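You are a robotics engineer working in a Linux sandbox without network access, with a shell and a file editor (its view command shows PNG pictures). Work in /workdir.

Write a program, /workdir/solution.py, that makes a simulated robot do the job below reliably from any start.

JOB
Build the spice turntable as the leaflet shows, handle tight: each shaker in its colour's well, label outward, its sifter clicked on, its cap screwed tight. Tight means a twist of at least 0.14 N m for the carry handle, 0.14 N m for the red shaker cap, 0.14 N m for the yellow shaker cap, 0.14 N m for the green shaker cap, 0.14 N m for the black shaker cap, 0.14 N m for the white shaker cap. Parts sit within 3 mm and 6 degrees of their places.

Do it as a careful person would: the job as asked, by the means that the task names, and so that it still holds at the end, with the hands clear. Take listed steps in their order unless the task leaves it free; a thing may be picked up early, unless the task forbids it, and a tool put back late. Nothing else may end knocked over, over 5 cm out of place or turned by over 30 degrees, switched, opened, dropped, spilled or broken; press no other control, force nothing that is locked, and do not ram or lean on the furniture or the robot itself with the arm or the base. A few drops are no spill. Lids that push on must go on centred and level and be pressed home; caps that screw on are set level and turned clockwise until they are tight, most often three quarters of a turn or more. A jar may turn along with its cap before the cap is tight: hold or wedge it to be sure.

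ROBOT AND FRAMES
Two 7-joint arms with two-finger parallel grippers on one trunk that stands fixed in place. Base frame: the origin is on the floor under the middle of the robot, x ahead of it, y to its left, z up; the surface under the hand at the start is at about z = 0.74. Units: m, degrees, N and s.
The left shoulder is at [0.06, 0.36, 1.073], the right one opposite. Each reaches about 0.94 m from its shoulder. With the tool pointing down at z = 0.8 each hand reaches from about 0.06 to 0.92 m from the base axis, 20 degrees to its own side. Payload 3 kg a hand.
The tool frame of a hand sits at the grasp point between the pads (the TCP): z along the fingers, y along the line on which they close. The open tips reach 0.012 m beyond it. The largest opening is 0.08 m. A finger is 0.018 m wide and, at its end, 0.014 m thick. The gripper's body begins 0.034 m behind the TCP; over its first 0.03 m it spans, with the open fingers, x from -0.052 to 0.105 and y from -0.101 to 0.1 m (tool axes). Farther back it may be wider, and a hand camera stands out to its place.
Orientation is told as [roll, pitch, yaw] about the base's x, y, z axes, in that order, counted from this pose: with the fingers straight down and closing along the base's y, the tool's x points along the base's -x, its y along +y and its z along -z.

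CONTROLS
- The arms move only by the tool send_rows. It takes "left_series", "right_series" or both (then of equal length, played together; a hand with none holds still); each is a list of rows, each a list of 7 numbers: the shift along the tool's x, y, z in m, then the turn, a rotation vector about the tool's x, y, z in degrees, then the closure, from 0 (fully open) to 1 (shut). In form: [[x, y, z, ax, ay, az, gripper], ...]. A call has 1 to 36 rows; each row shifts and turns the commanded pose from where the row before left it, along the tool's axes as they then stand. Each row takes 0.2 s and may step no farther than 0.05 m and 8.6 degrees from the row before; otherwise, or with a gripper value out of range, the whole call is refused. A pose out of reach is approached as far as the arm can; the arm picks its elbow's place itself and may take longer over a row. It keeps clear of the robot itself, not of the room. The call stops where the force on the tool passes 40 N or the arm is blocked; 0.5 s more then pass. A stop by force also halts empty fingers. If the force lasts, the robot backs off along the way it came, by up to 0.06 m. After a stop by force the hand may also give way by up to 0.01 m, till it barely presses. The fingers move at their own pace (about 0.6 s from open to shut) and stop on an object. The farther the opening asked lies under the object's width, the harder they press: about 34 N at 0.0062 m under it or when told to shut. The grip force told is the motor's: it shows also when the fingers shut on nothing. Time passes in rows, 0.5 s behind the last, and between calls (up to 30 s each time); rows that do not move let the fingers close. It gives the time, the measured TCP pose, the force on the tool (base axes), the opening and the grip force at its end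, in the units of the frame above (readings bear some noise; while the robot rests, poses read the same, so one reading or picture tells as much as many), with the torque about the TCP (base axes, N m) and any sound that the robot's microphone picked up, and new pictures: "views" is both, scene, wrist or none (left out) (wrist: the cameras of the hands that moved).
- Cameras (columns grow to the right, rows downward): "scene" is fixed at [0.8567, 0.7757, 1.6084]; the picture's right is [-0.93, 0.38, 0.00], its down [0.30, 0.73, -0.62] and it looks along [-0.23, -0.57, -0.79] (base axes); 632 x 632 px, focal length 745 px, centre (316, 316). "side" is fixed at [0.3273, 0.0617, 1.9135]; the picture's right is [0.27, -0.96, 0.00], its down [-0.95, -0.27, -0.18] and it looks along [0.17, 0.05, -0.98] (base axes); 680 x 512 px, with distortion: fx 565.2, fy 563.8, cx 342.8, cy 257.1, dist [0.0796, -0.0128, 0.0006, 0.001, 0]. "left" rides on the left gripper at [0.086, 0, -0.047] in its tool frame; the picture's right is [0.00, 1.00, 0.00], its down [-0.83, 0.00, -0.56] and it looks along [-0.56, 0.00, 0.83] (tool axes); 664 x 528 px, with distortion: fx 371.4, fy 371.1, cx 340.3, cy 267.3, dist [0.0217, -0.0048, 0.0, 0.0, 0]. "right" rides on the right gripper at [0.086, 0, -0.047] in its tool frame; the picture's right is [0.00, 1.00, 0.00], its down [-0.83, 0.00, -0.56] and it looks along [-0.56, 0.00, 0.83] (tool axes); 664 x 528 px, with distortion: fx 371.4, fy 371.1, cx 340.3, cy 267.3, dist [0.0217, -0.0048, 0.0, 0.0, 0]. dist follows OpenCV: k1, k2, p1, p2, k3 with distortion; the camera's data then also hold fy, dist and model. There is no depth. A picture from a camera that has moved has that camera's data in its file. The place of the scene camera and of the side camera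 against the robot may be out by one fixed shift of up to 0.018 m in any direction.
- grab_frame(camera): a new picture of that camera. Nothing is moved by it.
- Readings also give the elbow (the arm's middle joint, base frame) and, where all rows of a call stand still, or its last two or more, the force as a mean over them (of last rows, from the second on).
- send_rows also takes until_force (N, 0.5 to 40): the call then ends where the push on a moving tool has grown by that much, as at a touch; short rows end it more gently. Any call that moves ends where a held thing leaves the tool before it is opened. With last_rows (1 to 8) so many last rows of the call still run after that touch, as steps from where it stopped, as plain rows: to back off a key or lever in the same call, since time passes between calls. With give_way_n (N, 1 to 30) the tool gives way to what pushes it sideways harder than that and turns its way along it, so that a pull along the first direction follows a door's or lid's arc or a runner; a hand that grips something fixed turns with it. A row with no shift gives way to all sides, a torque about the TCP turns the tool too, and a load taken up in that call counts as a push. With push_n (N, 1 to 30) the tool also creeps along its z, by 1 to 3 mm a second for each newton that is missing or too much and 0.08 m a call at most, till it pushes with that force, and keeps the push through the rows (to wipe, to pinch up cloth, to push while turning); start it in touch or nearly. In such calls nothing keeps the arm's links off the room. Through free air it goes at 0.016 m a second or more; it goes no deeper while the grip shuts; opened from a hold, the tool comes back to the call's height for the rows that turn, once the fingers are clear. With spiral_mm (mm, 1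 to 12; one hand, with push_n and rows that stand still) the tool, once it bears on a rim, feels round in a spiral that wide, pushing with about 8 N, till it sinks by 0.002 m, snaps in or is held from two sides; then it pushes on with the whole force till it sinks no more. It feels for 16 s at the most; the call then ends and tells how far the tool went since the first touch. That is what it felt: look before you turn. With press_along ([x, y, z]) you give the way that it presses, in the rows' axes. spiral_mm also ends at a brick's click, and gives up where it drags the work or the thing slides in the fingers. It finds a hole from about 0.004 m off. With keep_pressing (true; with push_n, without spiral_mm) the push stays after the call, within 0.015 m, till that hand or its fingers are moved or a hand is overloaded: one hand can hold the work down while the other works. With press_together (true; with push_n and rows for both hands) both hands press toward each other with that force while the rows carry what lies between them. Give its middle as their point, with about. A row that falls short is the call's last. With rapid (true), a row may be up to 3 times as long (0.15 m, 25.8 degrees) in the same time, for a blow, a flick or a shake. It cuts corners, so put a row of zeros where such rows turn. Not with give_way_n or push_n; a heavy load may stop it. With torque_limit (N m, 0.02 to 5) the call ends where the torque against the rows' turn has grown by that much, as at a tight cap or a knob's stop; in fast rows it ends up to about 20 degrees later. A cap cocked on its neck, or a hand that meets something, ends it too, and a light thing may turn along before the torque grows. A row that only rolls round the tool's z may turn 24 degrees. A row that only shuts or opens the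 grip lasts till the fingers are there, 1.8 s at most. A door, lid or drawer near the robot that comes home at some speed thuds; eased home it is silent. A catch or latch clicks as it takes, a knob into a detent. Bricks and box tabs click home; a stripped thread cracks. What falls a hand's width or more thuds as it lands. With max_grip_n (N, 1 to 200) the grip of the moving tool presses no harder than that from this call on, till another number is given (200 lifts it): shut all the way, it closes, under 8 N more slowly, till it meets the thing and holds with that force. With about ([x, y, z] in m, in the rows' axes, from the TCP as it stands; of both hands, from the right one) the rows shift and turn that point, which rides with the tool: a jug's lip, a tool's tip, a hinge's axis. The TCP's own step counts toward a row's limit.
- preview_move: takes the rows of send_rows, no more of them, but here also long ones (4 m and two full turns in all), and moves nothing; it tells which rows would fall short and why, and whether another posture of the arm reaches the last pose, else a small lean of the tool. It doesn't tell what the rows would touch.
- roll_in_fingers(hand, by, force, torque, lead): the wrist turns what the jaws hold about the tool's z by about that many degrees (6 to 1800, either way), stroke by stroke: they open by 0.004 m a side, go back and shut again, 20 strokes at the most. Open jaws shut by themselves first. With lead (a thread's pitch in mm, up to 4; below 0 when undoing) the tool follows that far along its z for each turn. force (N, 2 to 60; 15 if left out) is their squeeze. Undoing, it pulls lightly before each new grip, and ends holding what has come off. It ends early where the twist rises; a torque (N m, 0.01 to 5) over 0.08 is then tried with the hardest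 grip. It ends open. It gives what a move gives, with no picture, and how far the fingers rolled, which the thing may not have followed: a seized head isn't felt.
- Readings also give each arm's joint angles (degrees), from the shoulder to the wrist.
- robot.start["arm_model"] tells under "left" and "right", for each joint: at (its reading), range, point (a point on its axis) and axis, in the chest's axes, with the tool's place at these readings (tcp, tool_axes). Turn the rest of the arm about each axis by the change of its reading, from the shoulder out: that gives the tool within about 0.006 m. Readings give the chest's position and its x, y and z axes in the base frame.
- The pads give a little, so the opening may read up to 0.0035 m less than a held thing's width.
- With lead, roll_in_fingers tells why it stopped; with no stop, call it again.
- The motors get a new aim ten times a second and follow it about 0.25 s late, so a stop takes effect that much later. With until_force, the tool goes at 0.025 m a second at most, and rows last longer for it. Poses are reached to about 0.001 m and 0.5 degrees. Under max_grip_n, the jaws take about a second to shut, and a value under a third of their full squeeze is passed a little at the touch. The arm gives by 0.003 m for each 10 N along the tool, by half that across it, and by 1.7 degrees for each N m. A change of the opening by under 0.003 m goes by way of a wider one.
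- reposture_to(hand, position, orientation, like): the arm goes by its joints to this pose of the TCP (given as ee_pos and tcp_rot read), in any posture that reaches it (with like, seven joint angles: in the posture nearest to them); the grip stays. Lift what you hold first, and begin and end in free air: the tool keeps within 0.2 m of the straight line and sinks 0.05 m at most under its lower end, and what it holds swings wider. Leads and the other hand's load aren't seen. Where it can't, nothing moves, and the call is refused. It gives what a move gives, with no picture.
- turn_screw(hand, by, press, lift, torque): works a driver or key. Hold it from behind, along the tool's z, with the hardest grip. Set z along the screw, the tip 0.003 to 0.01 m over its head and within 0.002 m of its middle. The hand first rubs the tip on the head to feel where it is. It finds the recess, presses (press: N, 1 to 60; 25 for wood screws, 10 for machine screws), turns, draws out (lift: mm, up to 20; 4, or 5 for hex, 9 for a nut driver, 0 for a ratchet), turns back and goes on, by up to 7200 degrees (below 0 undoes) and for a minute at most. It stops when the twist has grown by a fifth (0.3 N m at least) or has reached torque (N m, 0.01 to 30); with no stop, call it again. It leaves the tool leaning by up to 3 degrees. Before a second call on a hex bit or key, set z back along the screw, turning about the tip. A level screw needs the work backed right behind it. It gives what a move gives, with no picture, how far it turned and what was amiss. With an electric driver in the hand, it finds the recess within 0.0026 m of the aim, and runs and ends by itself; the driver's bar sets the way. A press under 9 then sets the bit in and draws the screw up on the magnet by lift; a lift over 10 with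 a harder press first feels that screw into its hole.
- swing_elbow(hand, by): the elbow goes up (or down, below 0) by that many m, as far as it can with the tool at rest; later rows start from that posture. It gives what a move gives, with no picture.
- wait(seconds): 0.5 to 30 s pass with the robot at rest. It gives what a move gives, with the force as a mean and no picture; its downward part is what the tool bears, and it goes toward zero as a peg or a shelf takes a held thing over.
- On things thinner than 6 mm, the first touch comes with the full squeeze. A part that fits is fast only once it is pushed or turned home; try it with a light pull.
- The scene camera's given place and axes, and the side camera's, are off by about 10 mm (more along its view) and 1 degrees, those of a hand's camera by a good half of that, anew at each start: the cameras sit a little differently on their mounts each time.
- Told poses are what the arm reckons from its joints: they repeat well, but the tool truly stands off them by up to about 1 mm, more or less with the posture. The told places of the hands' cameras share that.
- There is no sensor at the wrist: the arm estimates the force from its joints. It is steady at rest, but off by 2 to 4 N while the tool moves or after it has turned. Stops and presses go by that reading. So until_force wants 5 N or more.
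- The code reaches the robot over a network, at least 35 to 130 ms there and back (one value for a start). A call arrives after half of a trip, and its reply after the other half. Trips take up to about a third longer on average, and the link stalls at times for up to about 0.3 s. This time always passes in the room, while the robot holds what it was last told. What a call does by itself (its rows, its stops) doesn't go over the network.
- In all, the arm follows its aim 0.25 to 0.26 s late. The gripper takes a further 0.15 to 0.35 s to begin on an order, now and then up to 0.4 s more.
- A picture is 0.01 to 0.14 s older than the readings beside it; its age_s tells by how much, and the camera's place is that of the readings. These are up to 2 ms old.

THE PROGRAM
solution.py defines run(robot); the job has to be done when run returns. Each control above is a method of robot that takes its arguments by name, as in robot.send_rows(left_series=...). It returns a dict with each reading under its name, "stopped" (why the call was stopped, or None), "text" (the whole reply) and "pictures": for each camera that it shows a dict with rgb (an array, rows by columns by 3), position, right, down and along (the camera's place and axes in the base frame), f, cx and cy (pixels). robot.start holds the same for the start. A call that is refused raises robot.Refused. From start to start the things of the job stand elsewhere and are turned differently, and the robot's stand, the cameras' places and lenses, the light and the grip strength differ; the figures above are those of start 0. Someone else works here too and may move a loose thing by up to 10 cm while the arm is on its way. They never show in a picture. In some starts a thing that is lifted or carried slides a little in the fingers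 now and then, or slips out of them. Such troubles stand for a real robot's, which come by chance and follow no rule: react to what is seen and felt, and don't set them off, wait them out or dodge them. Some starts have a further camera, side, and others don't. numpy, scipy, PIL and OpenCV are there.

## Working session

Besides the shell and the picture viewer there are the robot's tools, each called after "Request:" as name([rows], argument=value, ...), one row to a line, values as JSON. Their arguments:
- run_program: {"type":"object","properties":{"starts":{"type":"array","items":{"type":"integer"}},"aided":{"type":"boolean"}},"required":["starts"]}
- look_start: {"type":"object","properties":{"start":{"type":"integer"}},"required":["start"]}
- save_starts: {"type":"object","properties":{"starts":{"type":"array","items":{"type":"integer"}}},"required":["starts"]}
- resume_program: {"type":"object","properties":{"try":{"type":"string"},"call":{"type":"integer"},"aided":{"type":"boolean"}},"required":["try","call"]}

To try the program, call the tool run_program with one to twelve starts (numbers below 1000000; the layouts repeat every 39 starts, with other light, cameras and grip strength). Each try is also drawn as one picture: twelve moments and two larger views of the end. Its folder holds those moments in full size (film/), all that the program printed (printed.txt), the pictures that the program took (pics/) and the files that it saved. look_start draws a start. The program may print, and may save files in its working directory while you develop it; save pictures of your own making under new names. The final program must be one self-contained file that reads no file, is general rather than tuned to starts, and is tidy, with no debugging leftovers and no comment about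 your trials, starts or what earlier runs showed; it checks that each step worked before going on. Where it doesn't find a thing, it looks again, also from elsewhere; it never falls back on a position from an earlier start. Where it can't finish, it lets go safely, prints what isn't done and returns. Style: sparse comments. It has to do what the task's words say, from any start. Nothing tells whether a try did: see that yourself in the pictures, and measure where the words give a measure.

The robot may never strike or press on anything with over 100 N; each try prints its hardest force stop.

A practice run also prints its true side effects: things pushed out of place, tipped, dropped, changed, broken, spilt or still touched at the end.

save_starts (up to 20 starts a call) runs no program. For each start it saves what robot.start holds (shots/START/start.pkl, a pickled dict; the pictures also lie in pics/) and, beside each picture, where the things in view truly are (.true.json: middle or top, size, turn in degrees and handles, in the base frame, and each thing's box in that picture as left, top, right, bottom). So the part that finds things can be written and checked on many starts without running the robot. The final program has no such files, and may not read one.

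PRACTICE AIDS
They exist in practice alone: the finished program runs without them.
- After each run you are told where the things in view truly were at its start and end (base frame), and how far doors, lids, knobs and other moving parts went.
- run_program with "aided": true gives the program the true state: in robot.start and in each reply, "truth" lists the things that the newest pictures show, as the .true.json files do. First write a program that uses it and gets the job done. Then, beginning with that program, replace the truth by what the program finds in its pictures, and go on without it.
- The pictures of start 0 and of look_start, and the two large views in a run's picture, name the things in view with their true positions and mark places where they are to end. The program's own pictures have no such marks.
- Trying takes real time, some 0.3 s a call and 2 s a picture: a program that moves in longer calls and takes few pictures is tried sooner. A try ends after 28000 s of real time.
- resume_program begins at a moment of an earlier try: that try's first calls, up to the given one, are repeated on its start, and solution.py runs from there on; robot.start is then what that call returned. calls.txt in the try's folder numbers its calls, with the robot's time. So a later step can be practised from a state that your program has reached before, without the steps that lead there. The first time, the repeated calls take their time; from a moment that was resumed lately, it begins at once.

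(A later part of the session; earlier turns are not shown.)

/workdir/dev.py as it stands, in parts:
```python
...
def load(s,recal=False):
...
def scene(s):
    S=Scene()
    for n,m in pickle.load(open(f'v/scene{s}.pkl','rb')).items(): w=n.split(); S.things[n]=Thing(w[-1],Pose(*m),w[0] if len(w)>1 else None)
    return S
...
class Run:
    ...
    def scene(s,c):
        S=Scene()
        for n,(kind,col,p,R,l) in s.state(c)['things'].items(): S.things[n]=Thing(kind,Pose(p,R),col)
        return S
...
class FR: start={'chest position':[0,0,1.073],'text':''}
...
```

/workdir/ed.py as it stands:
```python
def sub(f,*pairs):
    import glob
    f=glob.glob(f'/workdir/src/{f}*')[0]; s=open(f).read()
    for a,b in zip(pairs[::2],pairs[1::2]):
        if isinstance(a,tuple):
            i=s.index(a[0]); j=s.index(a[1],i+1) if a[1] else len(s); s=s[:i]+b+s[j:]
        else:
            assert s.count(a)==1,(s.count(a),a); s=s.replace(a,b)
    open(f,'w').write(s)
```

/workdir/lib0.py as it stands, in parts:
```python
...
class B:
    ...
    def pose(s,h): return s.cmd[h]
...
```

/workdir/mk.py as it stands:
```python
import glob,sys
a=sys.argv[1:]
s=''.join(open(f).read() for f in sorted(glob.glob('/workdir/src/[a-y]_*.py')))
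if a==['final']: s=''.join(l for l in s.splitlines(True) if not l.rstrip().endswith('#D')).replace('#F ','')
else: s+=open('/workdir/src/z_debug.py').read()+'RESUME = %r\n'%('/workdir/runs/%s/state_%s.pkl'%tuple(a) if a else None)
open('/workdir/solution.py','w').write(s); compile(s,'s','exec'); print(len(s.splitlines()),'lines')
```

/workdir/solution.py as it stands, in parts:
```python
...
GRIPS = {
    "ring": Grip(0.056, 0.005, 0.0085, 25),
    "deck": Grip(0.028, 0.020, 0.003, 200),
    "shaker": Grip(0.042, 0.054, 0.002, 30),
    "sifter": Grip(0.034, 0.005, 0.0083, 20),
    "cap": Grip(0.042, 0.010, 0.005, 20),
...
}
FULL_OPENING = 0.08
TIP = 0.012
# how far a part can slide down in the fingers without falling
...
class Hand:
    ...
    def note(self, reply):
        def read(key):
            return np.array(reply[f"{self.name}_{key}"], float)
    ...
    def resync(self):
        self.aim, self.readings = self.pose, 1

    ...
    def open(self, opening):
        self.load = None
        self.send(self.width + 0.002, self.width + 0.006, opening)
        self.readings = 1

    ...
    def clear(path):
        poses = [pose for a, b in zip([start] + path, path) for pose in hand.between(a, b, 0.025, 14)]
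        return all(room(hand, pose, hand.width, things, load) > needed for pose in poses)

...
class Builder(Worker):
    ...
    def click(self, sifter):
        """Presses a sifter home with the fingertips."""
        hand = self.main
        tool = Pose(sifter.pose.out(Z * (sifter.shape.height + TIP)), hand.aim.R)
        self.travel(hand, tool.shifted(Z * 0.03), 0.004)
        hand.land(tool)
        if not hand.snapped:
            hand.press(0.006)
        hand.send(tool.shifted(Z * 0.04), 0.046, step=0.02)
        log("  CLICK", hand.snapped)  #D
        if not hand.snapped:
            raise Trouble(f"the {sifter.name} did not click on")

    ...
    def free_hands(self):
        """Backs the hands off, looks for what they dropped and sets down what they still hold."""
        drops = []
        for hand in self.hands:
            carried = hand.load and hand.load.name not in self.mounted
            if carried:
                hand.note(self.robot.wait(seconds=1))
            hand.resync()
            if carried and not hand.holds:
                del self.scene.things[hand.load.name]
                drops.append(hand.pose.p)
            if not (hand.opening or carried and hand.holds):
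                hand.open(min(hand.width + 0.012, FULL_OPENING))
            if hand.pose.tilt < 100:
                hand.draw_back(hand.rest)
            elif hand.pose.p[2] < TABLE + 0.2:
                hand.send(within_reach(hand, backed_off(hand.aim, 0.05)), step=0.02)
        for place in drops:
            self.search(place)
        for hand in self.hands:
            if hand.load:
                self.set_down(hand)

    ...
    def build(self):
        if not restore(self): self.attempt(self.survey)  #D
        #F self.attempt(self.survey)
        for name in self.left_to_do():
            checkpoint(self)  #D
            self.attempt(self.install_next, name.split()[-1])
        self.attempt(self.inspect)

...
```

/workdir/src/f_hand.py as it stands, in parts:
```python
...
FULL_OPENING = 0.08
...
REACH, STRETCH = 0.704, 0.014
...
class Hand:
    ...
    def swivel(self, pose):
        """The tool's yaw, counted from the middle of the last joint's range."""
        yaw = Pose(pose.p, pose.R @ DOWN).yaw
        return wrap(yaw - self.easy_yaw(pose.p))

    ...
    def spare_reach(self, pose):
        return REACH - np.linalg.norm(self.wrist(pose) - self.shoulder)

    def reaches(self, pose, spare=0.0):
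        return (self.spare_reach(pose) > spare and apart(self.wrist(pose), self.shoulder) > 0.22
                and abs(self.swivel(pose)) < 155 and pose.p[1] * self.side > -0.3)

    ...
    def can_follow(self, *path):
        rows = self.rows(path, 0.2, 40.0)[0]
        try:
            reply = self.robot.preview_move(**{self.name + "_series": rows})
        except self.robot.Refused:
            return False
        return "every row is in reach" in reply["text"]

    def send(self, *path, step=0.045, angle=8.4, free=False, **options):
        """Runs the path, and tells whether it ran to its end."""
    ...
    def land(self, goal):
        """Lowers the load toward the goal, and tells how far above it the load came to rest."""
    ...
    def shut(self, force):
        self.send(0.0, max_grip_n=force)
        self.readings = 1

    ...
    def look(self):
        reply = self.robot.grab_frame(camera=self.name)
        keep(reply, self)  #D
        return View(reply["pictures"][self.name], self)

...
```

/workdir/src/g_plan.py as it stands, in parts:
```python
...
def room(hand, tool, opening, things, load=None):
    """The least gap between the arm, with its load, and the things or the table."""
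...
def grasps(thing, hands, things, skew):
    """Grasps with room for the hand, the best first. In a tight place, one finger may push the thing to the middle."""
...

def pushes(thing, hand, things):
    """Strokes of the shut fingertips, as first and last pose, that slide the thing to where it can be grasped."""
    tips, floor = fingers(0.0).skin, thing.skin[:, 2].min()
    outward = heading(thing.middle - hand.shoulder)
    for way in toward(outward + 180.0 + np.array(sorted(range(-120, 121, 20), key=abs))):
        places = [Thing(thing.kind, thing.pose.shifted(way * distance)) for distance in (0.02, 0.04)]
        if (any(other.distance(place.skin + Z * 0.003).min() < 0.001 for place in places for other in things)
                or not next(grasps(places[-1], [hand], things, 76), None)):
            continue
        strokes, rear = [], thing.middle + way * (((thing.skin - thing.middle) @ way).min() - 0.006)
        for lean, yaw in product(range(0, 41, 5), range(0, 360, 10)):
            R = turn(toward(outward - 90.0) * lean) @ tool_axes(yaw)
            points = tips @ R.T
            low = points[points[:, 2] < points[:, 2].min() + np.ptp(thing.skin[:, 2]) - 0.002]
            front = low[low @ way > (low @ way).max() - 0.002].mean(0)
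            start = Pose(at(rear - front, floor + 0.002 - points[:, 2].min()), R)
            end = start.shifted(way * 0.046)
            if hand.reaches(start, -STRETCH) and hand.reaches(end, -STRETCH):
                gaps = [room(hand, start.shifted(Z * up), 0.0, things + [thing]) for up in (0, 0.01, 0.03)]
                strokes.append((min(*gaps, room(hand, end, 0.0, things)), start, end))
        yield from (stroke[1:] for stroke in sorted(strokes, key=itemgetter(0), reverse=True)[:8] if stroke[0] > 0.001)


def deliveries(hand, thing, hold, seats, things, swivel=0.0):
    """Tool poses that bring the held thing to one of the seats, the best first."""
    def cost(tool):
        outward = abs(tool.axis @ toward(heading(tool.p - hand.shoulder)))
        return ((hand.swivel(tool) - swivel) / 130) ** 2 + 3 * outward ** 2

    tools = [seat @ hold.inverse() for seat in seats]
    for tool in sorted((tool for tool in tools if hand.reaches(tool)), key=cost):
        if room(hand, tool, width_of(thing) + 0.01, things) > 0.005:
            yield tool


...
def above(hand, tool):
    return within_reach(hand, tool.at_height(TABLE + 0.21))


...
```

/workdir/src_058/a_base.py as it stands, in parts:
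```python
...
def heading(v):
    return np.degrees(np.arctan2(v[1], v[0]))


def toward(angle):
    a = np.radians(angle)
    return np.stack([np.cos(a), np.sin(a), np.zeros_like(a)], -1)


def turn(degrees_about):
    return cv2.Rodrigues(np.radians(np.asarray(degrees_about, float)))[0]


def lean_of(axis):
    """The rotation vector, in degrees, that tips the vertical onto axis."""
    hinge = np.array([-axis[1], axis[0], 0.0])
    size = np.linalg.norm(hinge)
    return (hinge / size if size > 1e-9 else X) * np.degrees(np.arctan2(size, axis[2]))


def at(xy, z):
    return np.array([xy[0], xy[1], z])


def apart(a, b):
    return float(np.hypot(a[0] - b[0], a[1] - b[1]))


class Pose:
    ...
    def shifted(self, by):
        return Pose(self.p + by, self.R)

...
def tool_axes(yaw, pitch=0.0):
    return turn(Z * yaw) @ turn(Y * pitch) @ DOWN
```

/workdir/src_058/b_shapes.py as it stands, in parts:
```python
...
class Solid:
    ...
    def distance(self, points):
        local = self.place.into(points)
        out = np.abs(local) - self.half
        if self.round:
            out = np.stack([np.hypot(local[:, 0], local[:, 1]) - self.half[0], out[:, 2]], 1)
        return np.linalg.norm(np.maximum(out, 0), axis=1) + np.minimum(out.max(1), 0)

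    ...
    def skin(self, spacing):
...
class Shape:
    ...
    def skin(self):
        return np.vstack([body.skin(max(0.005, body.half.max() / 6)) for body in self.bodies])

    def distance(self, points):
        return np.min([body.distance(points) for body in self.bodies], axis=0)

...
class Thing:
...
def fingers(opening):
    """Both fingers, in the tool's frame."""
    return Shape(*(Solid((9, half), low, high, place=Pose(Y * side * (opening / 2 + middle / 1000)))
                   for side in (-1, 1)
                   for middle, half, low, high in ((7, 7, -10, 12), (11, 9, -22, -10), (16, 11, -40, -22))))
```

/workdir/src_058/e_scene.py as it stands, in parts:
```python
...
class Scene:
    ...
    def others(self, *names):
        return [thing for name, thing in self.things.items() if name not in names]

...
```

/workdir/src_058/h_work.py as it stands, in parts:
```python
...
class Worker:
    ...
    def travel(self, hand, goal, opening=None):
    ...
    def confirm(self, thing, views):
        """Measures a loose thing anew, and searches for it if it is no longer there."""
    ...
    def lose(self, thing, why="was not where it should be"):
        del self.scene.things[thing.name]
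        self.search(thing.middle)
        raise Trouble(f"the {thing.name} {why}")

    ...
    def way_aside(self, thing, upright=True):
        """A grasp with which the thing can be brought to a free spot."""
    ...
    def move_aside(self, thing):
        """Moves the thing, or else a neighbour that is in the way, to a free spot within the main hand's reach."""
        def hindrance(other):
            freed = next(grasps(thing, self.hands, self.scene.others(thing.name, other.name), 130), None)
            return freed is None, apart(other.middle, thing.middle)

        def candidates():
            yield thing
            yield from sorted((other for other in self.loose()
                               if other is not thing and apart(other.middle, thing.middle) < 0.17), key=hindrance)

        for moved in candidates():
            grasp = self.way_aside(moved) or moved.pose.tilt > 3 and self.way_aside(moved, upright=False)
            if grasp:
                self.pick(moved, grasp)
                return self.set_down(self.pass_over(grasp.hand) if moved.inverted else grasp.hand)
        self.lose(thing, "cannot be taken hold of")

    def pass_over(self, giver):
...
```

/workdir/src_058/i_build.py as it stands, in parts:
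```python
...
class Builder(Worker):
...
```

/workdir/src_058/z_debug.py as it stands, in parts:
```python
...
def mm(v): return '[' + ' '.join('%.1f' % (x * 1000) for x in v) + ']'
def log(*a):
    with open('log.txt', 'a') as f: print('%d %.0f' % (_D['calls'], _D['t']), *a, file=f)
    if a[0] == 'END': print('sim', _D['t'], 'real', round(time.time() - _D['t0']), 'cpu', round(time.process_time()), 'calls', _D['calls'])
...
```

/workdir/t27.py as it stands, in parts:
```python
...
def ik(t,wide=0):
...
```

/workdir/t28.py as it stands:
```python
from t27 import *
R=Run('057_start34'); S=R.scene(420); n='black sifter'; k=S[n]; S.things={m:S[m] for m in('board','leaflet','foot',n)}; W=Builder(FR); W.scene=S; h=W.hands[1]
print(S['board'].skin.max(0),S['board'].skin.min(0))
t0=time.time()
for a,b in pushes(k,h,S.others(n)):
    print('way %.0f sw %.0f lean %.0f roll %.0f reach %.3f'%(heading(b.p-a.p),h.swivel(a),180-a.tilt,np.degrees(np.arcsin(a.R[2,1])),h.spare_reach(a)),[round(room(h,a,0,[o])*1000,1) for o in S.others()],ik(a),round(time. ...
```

```bash
cd /workdir; python3 - <<'E'
from ed import sub
sub('g_', ('def pushes(', 'def deliveries('), '''def drags(thing, hand, things):
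    """Strokes, as first and last pose, in which a fingertip draws a flat thing to where it can be grasped."""
    tips, outward = fingers(0.0).skin, heading(thing.middle - hand.shoulder)
    top = at(thing.middle, thing.skin[:, 2].max())
    for way in -toward(outward + np.array([0, 25, -25, 50, -50, 75, -75])):
        places = [Thing(thing.kind, thing.pose.shifted(way * distance)) for distance in (0.02, 0.04, 0.06)]
        if (any(other.distance(place.skin + Z * 0.005).min() < 0.003 for place in places for other in things)
                or not next(grasps(places[-1], [hand], things, 76), None)):
            continue
        strokes = []
        for lean, side, yaw in product(range(10, 41, 5), range(-40, 41, 20), range(0, 360, 15)):
            R = turn(toward(outward + side - 90) * lean) @ tool_axes(yaw)
            start = Pose(top + way * 0.005 - min(tips @ R.T, key=itemgetter(2)), R)
            stroke = start, start.shifted(way * 0.06)
            if all(hand.reaches(tool, -STRETCH) for tool in stroke):
                gap = min(room(hand, tool, 0.0, things) for tool in (*stroke, start.shifted(Z * 0.03)))
                if gap > 0.003:
                    strokes.append((min(gap, hand.spare_reach(start) + STRETCH) - abs(hand.swivel(start)) / 2e4, stroke))
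        yield from (stroke for _, stroke in sorted(strokes, key=itemgetter(0), reverse=True)[:6])


''')
sub('h_', '''        self.lose(thing, "cannot be taken hold of")
''', '''        if np.ptp(thing.skin[:, 2]) < 0.045:
            self.drag(thing)
        self.lose(thing, "cannot be taken hold of")

    def drag(self, thing):
        """Draws a thing out of a place where there is room for a fingertip only."""
        hand = min(self.hands, key=lambda hand: apart(hand.shoulder, thing.middle))
        for start, end in drags(thing, hand, self.scene.others(thing.name)):
            if self.can_follow(hand, above(hand, start), start, end):
                log("drag", thing.name, start.p.round(3), mm(end.p - start.p), "swivel", round(hand.swivel(start)), "lean", lean_of(-start.axis).round())  #D
                self.travel(hand, start.shifted(Z * 0.03), FULL_OPENING)
                self.confirm(thing, [hand.look()])
                hand.shut(200)
                depth = 0.002 - hand.land(start)
                log("  bears", round(depth * 1000, 1), hand.force)  #D
                if abs(depth) < 0.006:
                    hand.send(start.shifted(-Z * depth), end.shifted(-Z * depth), step=0.006)
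                log("  dragged", mm(hand.pose.p - end.p), hand.force)  #D
                hand.send(hand.aim.shifted(Z * 0.03), FULL_OPENING, step=0.015)
                return
''')
E
sed -i 's/pushes(/drags(/' t28.py; timeout 100 python3 t28.py | head -20
```

```text
[0.7904 0.5008 0.7518] [ 0.4901 -0.2593  0.6897]
way -166 sw 1 lean 25 roll -18 reach -0.012 [np.float64(10.5), np.float64(4.0), np.float64(19.2), np.float64(0.0)] (array([ 14.,  82.,  -0.,  37.,   0.,  35., -46.]), np.float64(0.0)) 1
way -166 sw 151 lean 40 roll -15 reach 0.004 [np.float64(13.4), np.float64(8.9), np.float64(13.4), np.float64(0.0)] (array([ -11.,   84.,   44.,   53.,  -16.,   26., -209.]), np.float64(0.1)) 1
way -141 sw 151 lean 40 roll -15 reach 0.004 [np.float64(13.4), np.float64(9.4), np.float64(13.4), np.float64(0.0)] (array([ -11.,   84.,   44.,   53.,  -17.,   27., -209.]), np.float64(0.1)) 2
way -141 sw 1 lean 25 roll -18 reach -0.013 [np.float64(11.2), np.float64(4.4), np.float64(19.2), np.float64(0.0)] (array([ 13.,  83.,   0.,  37.,   0.,  36., -47.]), np.float64(0.0)) 2
way 169 sw 150 lean 40 roll -15 reach 0.004 [np.float64(13.4), np.float64(8.0), np.float64(13.4), np.float64(0.0)] (array([ -10.,   84.,   43.,   53.,  -16.,   26., -209.]), np.float64(0.1)) 3
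way -116 sw 151 lean 40 roll -15 reach 0.002 [np.float64(13.4), np.float64(9.4), np.float64(13.4), np.float64(0.0)] (array([ -11.,   85.,   44.,   52.,  -17.,   27., -209.]), np.float64(0.1)) 4
way -116 sw 2 lean 25 roll -18 reach -0.014 [np.float64(12.4), np.float64(3.9), np.float64(19.2), np.float64(0.0)] (array([ 13.,  84.,  -0.,  34.,   0.,  37., -47.]), np.float64(0.0)) 4
way -91 sw 31 lean 30 roll -25 reach -0.009 [np.float64(5.8), np.float64(7.9), np.float64(7.9), np.float64(0.0)] (array([ 13.,  81.,  -0.,  41.,  20.,  32., -92.]), np.float64(0.0)) 7
way -91 sw 2 lean 35 roll -24 reach 0.003 [np.float64(4.6), np.float64(3.0), np.float64(4.6), np.float64(0.0)] (array([ 13.,  76.,   0.,  53.,   1.,  16., -48.]), np.float64(0.0)) 7
way -91 sw 17 lean 30 roll -19 reach -0.010 [np.float64(6.9), np.float64(9.2), np.float64(9.2), np.float64(0.0)] (array([ 13.,  82.,  -0.,  39.,  20.,  32., -77.]), np.float64(0.0)) 8
way -91 sw 151 lean 40 roll -15 reach 0.000 [np.float64(13.4), np.float64(8.8), np.float64(13.4), np.float64(0.0)] (array([ -10.,   86.,   45.,   50.,  -18.,   28., -209.]), np.float64(0.1)) 8
```

```bash
cd /workdir; python3 - <<'E'
from ed import sub
sub('g_', 'fingers(0.0).skin, heading', 'fingers(NARROW).skin, heading', 'room(hand, tool, 0.0, things)', 'room(hand, tool, NARROW, things)',
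'''                if gap > 0.003:
                    strokes.append((min(gap, hand.spare_reach(start) + STRETCH) - abs(hand.swivel(start)) / 2e4, stroke))
''', '''                ease = min(gap, hand.spare_reach(start) + STRETCH) - abs(hand.swivel(start)) / 2e4
                strokes += [(ease, stroke)] * int(gap > 0.003)
''')
sub('f_', 'FULL_OPENING = 0.08\n', 'FULL_OPENING, NARROW = 0.08, 0.004\n')
sub('i_', 'tool.shifted(Z * 0.03), 0.004)', 'tool.shifted(Z * 0.03), NARROW)')
sub('h_', '''                self.travel(hand, start.shifted(Z * 0.03), FULL_OPENING)
                self.confirm(thing, [hand.look()])
                hand.shut(200)
''', '''                self.travel(hand, start.shifted(Z * 0.03), NARROW)
''', '''                hand.send(hand.aim.shifted(Z * 0.03), FULL_OPENING, step=0.015)
                return
''', '''                hand.send(hand.aim.shifted(Z * 0.03), step=0.015)
                return self.travel(hand, above(hand, end), FULL_OPENING)
''')
E
tail -16 solution.py > test_tail.py; python3 mk.py; cat test_tail.py >> solution.py; tail -20 solution.py; python3 -c "compile(open('solution.py').read(),'s','exec')"
```

```text
1993 lines
    for n, (kind, c, p, R, l) in st['things'].items(): b.scene.things[n] = Thing(kind, Pose(p, R), c); b.scene[n].labelled = l
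    for h, (p, R, c) in zip(b.hands, st['hands']): h.mount = Pose(p, R); h.cast = c
    return True
RESUME = None
RESUME = None


def _build(self):
    self.attempt(self.survey)
    def hard():
        return [t for t in self.loose() if t.kind not in ('deck', 'ring') and (t.pose.tilt > 60 or next(grasps(t, self.hands, self.scene.others(t.name), 20), None) is None)]
    log('hard', [t.name for t in hard()])
    def step():
        t = max(hard(), key=lambda t: t.middle[0])
        self.move_aside(t)
    for _ in range(3):
        if hard():
            self.attempt(step)
    raise Trouble('test over')
Builder.build = _build
```

Request:
run_program(starts=[73,112,151], aided=true)

```text
start 73: the program crashed; ended at 186 s after 156 calls; force stops 0; side effects: none; picture: runs/059_start73/film.png
truly, at the start (base frame, m): turntable foot middle [0.69, 0.12, 0.784], turned -90.0 degrees; bearing ring middle [0.673, 0.26, 0.756], turned -93.0 degrees; turntable deck middle [0.698, 0.489, 0.766], turned -19.0 degrees; chili shaker middle [0.55, 0.32, 0.793], turned -103.0 degrees; mustard shaker middle [0.456, 0.003, 0.781], turned -157.0 degrees; dill shaker middle [0.706, -0.183, 0.793], turned -74.0 degrees; pepper shaker middle [0.744, 0.267, 0.793], turned -13.0 degrees; garlic shaker middle [0.729, -0.289, 0.781], turned 29.0 degrees; red sifter middle [0.506, -0.312, 0.744], turned -172.0 degrees; red shaker cap middle [0.47, -0.204, 0.756], turned -59.0 degrees; yellow sifter middle [0.515, -0.089, 0.756], turned -11.0 degrees; yellow shaker cap middle [0.606, -0.293, 0.75], turned 167.0 degrees; green sifter middle [0.9, -0.221, 0.744], turned 175.0 degrees; green shaker cap middle [0.717, -0.072, 0.762], turned 129.0 degrees; black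 sifter middle [0.896, -0.154, 0.744], turned 140.0 degrees; black shaker cap middle [0.616, -0.001, 0.762], turned -168.0 degrees
truly, at the end (base frame, m): turntable foot middle [0.69, 0.12, 0.784], turned -90.0 degrees; bearing ring middle [0.673, 0.26, 0.756], turned -93.0 degrees; turntable deck middle [0.698, 0.489, 0.766], turned -19.0 degrees; chili shaker middle [0.55, 0.32, 0.793], turned -103.0 degrees; mustard shaker middle [0.456, 0.003, 0.781], turned -157.0 degrees; dill shaker middle [0.706, -0.183, 0.793], turned -74.0 degrees; pepper shaker middle [0.744, 0.267, 0.793], turned -13.0 degrees; garlic shaker middle [0.729, -0.289, 0.781], turned 29.0 degrees; red sifter middle [0.506, -0.312, 0.744], turned -172.0 degrees; red shaker cap middle [0.47, -0.204, 0.756], turned -59.0 degrees; yellow sifter middle [0.515, -0.089, 0.756], turned -11.0 degrees; yellow shaker cap middle [0.606, -0.293, 0.75], turned 167.0 degrees; green sifter middle [0.372, -0.12, 0.744], turned 111.0 degrees; green shaker cap middle [0.717, -0.072, 0.762], turned 129.0 degrees; black sifter middle [0.847, -0.213, 0.744], turned 144.0 degrees; black shaker cap middle [0.616, -0.001, 0.762], turned -168.0 degrees
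Traceback (most recent call last):
  File "solution.py", line 1936, in run
    builder.build()
    ~~~~~~~~~~~~~^^
  File "solution.py", line 2007, in _build
    self.attempt(step)
    ~~~~~~~~~~~~^^^^^^
  File "solution.py", line 1868, in attempt
    return step(*arguments)
  File "solution.py", line 2003, in step
    t = max(hard(), key=lambda t: t.middle[0])
ValueError: max() iterable argument is empty

start 112: the program crashed; ended at 210 s after 170 calls; force stops 0; side effects: none; picture: runs/059_start112/film.png
truly, at the start (base frame, m): turntable foot middle [0.69, 0.12, 0.784], turned -90.0 degrees; bearing ring middle [0.673, 0.26, 0.756], turned -93.0 degrees; turntable deck middle [0.698, 0.489, 0.766], turned -19.0 degrees; chili shaker middle [0.55, 0.32, 0.793], turned -103.0 degrees; mustard shaker middle [0.456, 0.003, 0.781], turned -157.0 degrees; dill shaker middle [0.706, -0.183, 0.793], turned -74.0 degrees; pepper shaker middle [0.744, 0.267, 0.793], turned -13.0 degrees; garlic shaker middle [0.729, -0.289, 0.781], turned 29.0 degrees; red sifter middle [0.506, -0.312, 0.744], turned -172.0 degrees; red shaker cap middle [0.47, -0.204, 0.756], turned -59.0 degrees; yellow sifter middle [0.515, -0.089, 0.756], turned -11.0 degrees; yellow shaker cap middle [0.606, -0.293, 0.75], turned 167.0 degrees; green sifter middle [0.9, -0.221, 0.744], turned 175.0 degrees; green shaker cap middle [0.717, -0.072, 0.762], turned 129.0 degrees; black sifter middle [0.896, -0.154, 0.744], turned 140.0 degrees; black shaker cap middle [0.616, -0.001, 0.762], turned -168.0 degrees
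truly, at the end (base frame, m): turntable foot middle [0.69, 0.12, 0.784], turned -90.0 degrees; bearing ring middle [0.673, 0.26, 0.756], turned -93.0 degrees; turntable deck middle [0.698, 0.489, 0.766], turned -19.0 degrees; chili shaker middle [0.55, 0.32, 0.793], turned -103.0 degrees; mustard shaker middle [0.456, 0.003, 0.781], turned -157.0 degrees; dill shaker middle [0.706, -0.183, 0.793], turned -74.0 degrees; pepper shaker middle [0.744, 0.267, 0.793], turned -13.0 degrees; garlic shaker middle [0.729, -0.289, 0.781], turned 29.0 degrees; red sifter middle [0.506, -0.312, 0.744], turned -172.0 degrees; red shaker cap middle [0.47, -0.204, 0.756], turned -59.0 degrees; yellow sifter middle [0.515, -0.089, 0.756], turned -11.0 degrees; yellow shaker cap middle [0.606, -0.293, 0.75], turned 167.0 degrees; green sifter middle [0.37, -0.119, 0.744], turned 115.0 degrees; green shaker cap middle [0.717, -0.072, 0.762], turned 129.0 degrees; black sifter middle [0.842, -0.165, 0.744], turned 140.0 degrees; black shaker cap middle [0.616, -0.001, 0.762], turned -168.0 degrees
Traceback (most recent call last):
  File "solution.py", line 1936, in run
    builder.build()
    ~~~~~~~~~~~~~^^
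  File "solution.py", line 2007, in _build
    self.attempt(step)
    ~~~~~~~~~~~~^^^^^^
  File "solution.py", line 1868, in attempt
    return step(*arguments)
  File "solution.py", line 2003, in step
    t = max(hard(), key=lambda t: t.middle[0])
ValueError: max() iterable argument is empty

start 151: the program crashed; ended at 172 s after 146 calls; force stops 0; side effects: none; picture: runs/059_start151/film.png
truly, at the start (base frame, m): turntable foot middle [0.69, 0.12, 0.784], turned -90.0 degrees; bearing ring middle [0.673, 0.26, 0.756], turned -93.0 degrees; turntable deck middle [0.698, 0.489, 0.766], turned -19.0 degrees; chili shaker middle [0.55, 0.32, 0.793], turned -103.0 degrees; mustard shaker middle [0.456, 0.003, 0.781], turned -157.0 degrees; dill shaker middle [0.706, -0.183, 0.793], turned -74.0 degrees; pepper shaker middle [0.744, 0.267, 0.793], turned -13.0 degrees; garlic shaker middle [0.729, -0.289, 0.781], turned 29.0 degrees; red sifter middle [0.506, -0.312, 0.744], turned -172.0 degrees; red shaker cap middle [0.47, -0.204, 0.756], turned -59.0 degrees; yellow sifter middle [0.515, -0.089, 0.756], turned -11.0 degrees; yellow shaker cap middle [0.606, -0.293, 0.75], turned 167.0 degrees; green sifter middle [0.9, -0.221, 0.744], turned 175.0 degrees; green shaker cap middle [0.717, -0.072, 0.762], turned 129.0 degrees; black sifter middle [0.896, -0.154, 0.744], turned 140.0 degrees; black shaker cap middle [0.616, -0.001, 0.762], turned -168.0 degrees
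truly, at the end (base frame, m): turntable foot middle [0.69, 0.12, 0.784], turned -90.0 degrees; bearing ring middle [0.673, 0.26, 0.756], turned -93.0 degrees; turntable deck middle [0.698, 0.489, 0.766], turned -19.0 degrees; chili shaker middle [0.55, 0.32, 0.793], turned -103.0 degrees; mustard shaker middle [0.456, 0.003, 0.781], turned -157.0 degrees; dill shaker middle [0.706, -0.183, 0.793], turned -74.0 degrees; pepper shaker middle [0.744, 0.267, 0.793], turned -13.0 degrees; garlic shaker middle [0.729, -0.289, 0.781], turned 29.0 degrees; red sifter middle [0.506, -0.312, 0.744], turned -172.0 degrees; red shaker cap middle [0.47, -0.204, 0.756], turned -59.0 degrees; yellow sifter middle [0.515, -0.089, 0.756], turned -11.0 degrees; yellow shaker cap middle [0.606, -0.293, 0.75], turned 167.0 degrees; green sifter middle [0.371, -0.119, 0.744], turned 115.0 degrees; green shaker cap middle [0.717, -0.072, 0.762], turned 129.0 degrees; black sifter middle [0.842, -0.166, 0.744], turned 140.0 degrees; black shaker cap middle [0.616, -0.001, 0.762], turned -168.0 degrees
Traceback (most recent call last):
  File "solution.py", line 1936, in run
    builder.build()
    ~~~~~~~~~~~~~^^
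  File "solution.py", line 2007, in _build
    self.attempt(step)
    ~~~~~~~~~~~~^^^^^^
  File "solution.py", line 1868, in attempt
    return step(*arguments)
  File "solution.py", line 2003, in step
    t = max(hard(), key=lambda t: t.middle[0])
ValueError: max() iterable argument is empty
```

```bash
cd /workdir; for s in 73 112 151; do echo == $s; sed -n '/let go/,$p' runs/059_start$s/log.txt | cut -c1-200; done; cat > t29.py <<'E'
from t27 import *
R=Run('057_start34'); n='black sifter'
for xy in ((.842,-.165),(.847,-.213),(.86,-.19)):
    S=R.scene(420); k=S[n]; k.pose=Pose(at(xy,.7403)); W=Builder(FR); W.scene=S; h=W.hands[1]; W.can_follow=lambda *a:True
    g=W.way_aside(k); t=g.tool; print(xy,'sw %.0f lean %.0f'%(h.swivel(t),180-t.tilt),room(h,t,g.opening,S.others(n)),ik(t))
E
python3 t29.py
```

```text
== 73
135 156   let go [-1.6 0.1 13.6] 0.87 ('[0.6 -0.4 0.3]', 0) 
137 157 drag black sifter [ 0.886 -0.143  0.768] [-58.2 -14.5 0.0] swivel 150 lean [ 28. -21.   0.]
141 173    press 0.7 [ 0.2 -0.7 -0.3] False
141 173   bears 7.8 [ 0.2 -0.7 -0.3]
141 173   dragged [58.4 14.7 -5.8] [ 0.2 -0.7 -0.3]
156 186 review ['black sifter']
156 186 refound black sifter [ 0.848 -0.212  0.744] tilt 0 match 0.76 err [0.5 1.2 0.4] tilt 0 dyaw -0
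156 186 TROUBLE the black sifter cannot be taken hold of
== 112
147 175   let go [-2.5 0.1 12.3] 0.87 ('[-0.7 -0.1 0.1]', 0) 
149 176 drag black sifter [ 0.886 -0.144  0.766] [-58.2 -14.4 0.0] swivel 150 lean [ 28. -21.   0.]
153 192    press 1.7 [-0.5 -2.6  4.4] False
154 193   bears 2.1 [-2.1 -0.8  2.7]
155 196   dragged [-0.2 1.2 -0.4] [ 1.1 -0.5  7. ]
170 209 review ['black sifter']
170 209 refound black sifter [ 0.842 -0.165  0.744] tilt 0 match 0.74 err [-0.3 -0.2 -0.1] tilt 0 dyaw -0
170 209 TROUBLE the black sifter cannot be taken hold of
== 151
123 136   let go [-2.3 0.2 12.6] 0.87 ('[-0.4 -0.0 -0.3]', 0) 
125 138 drag black sifter [ 0.886 -0.144  0.767] [-58.3 -14.4 0.0] swivel 150 lean [ 28. -21.   0.]
129 154    press 1.6 [-0.6 -0.6  4.9] False
130 155   bears 2.1 [-1.3  0.9  4. ]
131 158   dragged [0.6 -0.1 -0.1] [1.4 1.8 5.5]
146 172 review ['black sifter']
146 172 refound black sifter [ 0.844 -0.167  0.744] tilt 0 match 0.69 err [1.6 -0.8 -0.2] tilt 0 dyaw -0
146 172 TROUBLE the black sifter cannot be taken hold of
(0.842, -0.165) sw -14 lean 10 0.016253475448750998 (array([ 13.,  71.,   0.,  54.,   7.,  47., -36.]), np.float64(0.0))
(0.847, -0.213) sw -41 lean 5 0.01567185650082171 (array([11., 73.,  0., 50.,  1., 52., -5.]), np.float64(0.0))
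(0.86, -0.19) sw 124 lean 15 0.014650965628370734 (array([  11.,   69.,    0.,   60.,   -5.,   36., -165.]), np.float64(0.0))
```

```bash
cd /workdir; python3 - <<'E'
from ed import sub
sub('h_', '"cannot be taken hold of"', '"could not be grasped where it lay"')
sub('i_', '''                troubles.append(str(trouble))
''', '''                troubles.append(str(trouble))
                print("Setback:", trouble)
''')
sub('g_', '''                ease = min(gap, hand.spare_reach(start) + STRETCH) - abs(hand.swivel(start)) / 2e4
                strokes += [(ease, stroke)] * int(gap > 0.003)
''', '''                ease = min(gap, hand.spare_reach(start) + STRETCH) - abs(hand.swivel(start)) / 2e4
                if gap > 0.003:
                    strokes.append((ease, stroke))
''')
E
python3 mk.py final; awk 'length>120' solution.py; cat > lint.py <<'E'
import ast,builtins,re,symtable
src=open('/workdir/solution.py').read(); top=symtable.symtable(src,'s','exec')
defined={s.get_name() for s in top.get_symbols() if s.is_assigned() or s.is_imported() or s.is_namespace()}
def walk(t):
    for s in t.get_symbols():
        if s.is_global() and s.is_referenced() and s.get_name() not in defined and not hasattr(builtins,s.get_name()): print('undefined',s.get_name(),t.get_name())
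    for c in t.get_children(): walk(c)
walk(top)
T=ast.parse(src)
for n in ast.walk(T):
    if isinstance(n,ast.FunctionDef):
        st={x.id for x in ast.walk(n) if isinstance(x,ast.Name) and isinstance(x.ctx,ast.Store)}|{a.arg for a in n.args.args}; ld={x.id for x in ast.walk(n) if isinstance(x,ast.Name) and isinstance(x.ctx,ast.Load)}
        if st-ld-{'_','self'}: print('unused local',n.name,st-ld-{'_','self'})
names=defined|{n.name for n in ast.walk(T) if isinstance(n,ast.FunctionDef)}|{n.attr for n in ast.walk(T) if isinstance(n,ast.Attribute) and isinstance(n.ctx,ast.Store)}
for n in sorted(names):
    if len(re.findall(r'\b'+n+r'\b',src))<2 and not n.startswith('__'): print('unused',n)
E
python3 lint.py; grep -n "#" solution.py | cut -c1-150; sed -n '/def drag(/,/def pass_over/p' solution.py; tail -22 solution.py
```

```text
1905 lines
30:# ---------------------------------------------------------------- geometry
110:# ---------------------------------------------------------------- shapes
289:# ---------------------------------------------------------------- seeing
523:# ---------------------------------------------------------------- finding things
528:# the radius at which a part shows its colour
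530:# log(red / green), log(blue / green) and log(brightness / the picture's) for each colour
744:# ---------------------------------------------------------------- the hands
746:# width between the pads, height of the pinch on the part, its depth beyond the TCP, squeeze
758:# how far a part can slide down in the fingers without falling
760:# how far the wrist goes from the shoulder with ease, and how much farther at a stretch
970:# ---------------------------------------------------------------- planning
1150:# ---------------------------------------------------------------- looking and handling
1152:# camera places over the left half of the table: x, y, the tool's yaw and pitch
1511:# ---------------------------------------------------------------- the job
1513:# for each kind: how high it sits on its base, and how far it slides on from first touch
1516:# how far a part sinks in one turn, how many degrees it turns before it begins to tighten, and a squeeze
1517:# with which the pads slip at well over the twist asked for, but before the turntable is dragged along
1726:                # With the pads across the deck's way, a tight cap cannot roll out of them.
    def drag(self, thing):
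        """Draws a thing out of a place where there is room for a fingertip only."""
        hand = min(self.hands, key=lambda hand: apart(hand.shoulder, thing.middle))
        for start, end in drags(thing, hand, self.scene.others(thing.name)):
            if self.can_follow(hand, above(hand, start), start, end):
                self.travel(hand, start.shifted(Z * 0.03), NARROW)
                depth = 0.002 - hand.land(start)
                if abs(depth) < 0.006:
                    hand.send(start.shifted(-Z * depth), end.shifted(-Z * depth), step=0.006)
                hand.send(hand.aim.shifted(Z * 0.03), step=0.015)
                return self.travel(hand, above(hand, end), FULL_OPENING)

    def pass_over(self, giver):

    def left_to_do(self):
        return [name for name in PARTS if name not in self.done]

    def withdraw(self):
        self.free_hands()
        for hand in self.hands:
            self.travel(hand, hand.rest)


def run(robot):
    builder = Builder(robot)
    try:
        builder.build()
    except Trouble as trouble:
        print("Stopped:", trouble)
    try:
        builder.attempt(builder.withdraw)
    except Trouble as trouble:
        print("The hands are not clear:", trouble)
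    left = builder.left_to_do()
    print("Not fitted: " + ", ".join(left) if left else "The turntable is built.")
```

```bash
cd /workdir; python3 - <<'E'
from ed import sub
sub('i_', '''            carried = hand.load and hand.load.name not in self.mounted
            if carried:
                hand.note(self.robot.wait(seconds=1))
            hand.resync()
''', '''            hand.resync()
            carried = hand.load and hand.load.name not in self.mounted
            if carried:
                with suppress(Trouble):
                    hand.shut(GRIPS[hand.load.kind].force)
''')
import glob,collections
for f in sorted(glob.glob('runs/0[45]*_start*/log.txt')):
    c=collections.Counter(); worst=(0,'')
    for l in open(f):
        if 'checkpoint' in l: c.clear()
        if 'TROUBLE' in l: m=l.split('TROUBLE')[1].strip(); c[m]+=1; worst=max(worst,(c[m],m))
    if worst[0]>=3: print(f,worst,open(f.replace('log.txt','printed.txt')).read()[:40].replace('\n',' '))
E
python3 mk.py final; awk 'length>120' solution.py; python3 lint.py
```

```text
runs/041_start15/log.txt (7, 'the deck is not where it was') Stopped: the deck is not where it was No
runs/041_start16/log.txt (7, 'there is no way to take hold of the green sifter') Stopped: there is no way to take hold of
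runs/041_start9/log.txt (7, 'the deck is not where it was') Stopped: the deck is not where it was No
runs/043_start11/log.txt (7, 'there is no way to take hold of the black sifter') Stopped: there is no way to take hold of
runs/044_start15/log.txt (6, 'there is no way to take hold of the white cap') Stopped: there is no way to take hold of
runs/045_start24/log.txt (7, 'there is no way to take hold of the white sifter') Stopped: there is no way to take hold of
runs/045_start25/log.txt (3, 'the ring was not where it should be') Stopped: there is no way to take hold of
runs/045_start26/log.txt (7, 'there is no way to take hold of the yellow shaker') Stopped: there is no way to take hold of
runs/052_start79/log.txt (7, 'the yellow shaker could not be taken up') Stopped: the yellow shaker could not be 
runs/052_start80/log.txt (8, 'the black shaker is not to be seen') Stopped: the black shaker is not to be s
runs/052_start91/log.txt (15, 'something is in the way under the green shaker') Stopped: something is in the way under t
runs/056_start80/log.txt (3, 'the red shaker was not where it should be') Stopped: the red shaker did not go on No
runs/056_start86/log.txt (4, 'the white shaker slipped') The turntable is built. sim 1617.1 real 
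runs/057_start34/log.txt (12, 'the black sifter cannot be taken hold of') Stopped: the black sifter cannot be take
runs/057_start35/log.txt (10, 'the white sifter is not to be seen') Stopped: the white sifter is not to be s
runs/057_start37/log.txt (12, 'the red shaker cannot be taken hold of') Stopped: the red shaker cannot be taken 
runs/058_start34/log.txt (5, 'the black sifter cannot be taken hold of') Stopped: the black sifter cannot be take
runs/058_start73/log.txt (5, 'the black sifter cannot be taken hold of') Stopped: the black sifter cannot be take
1906 lines
```

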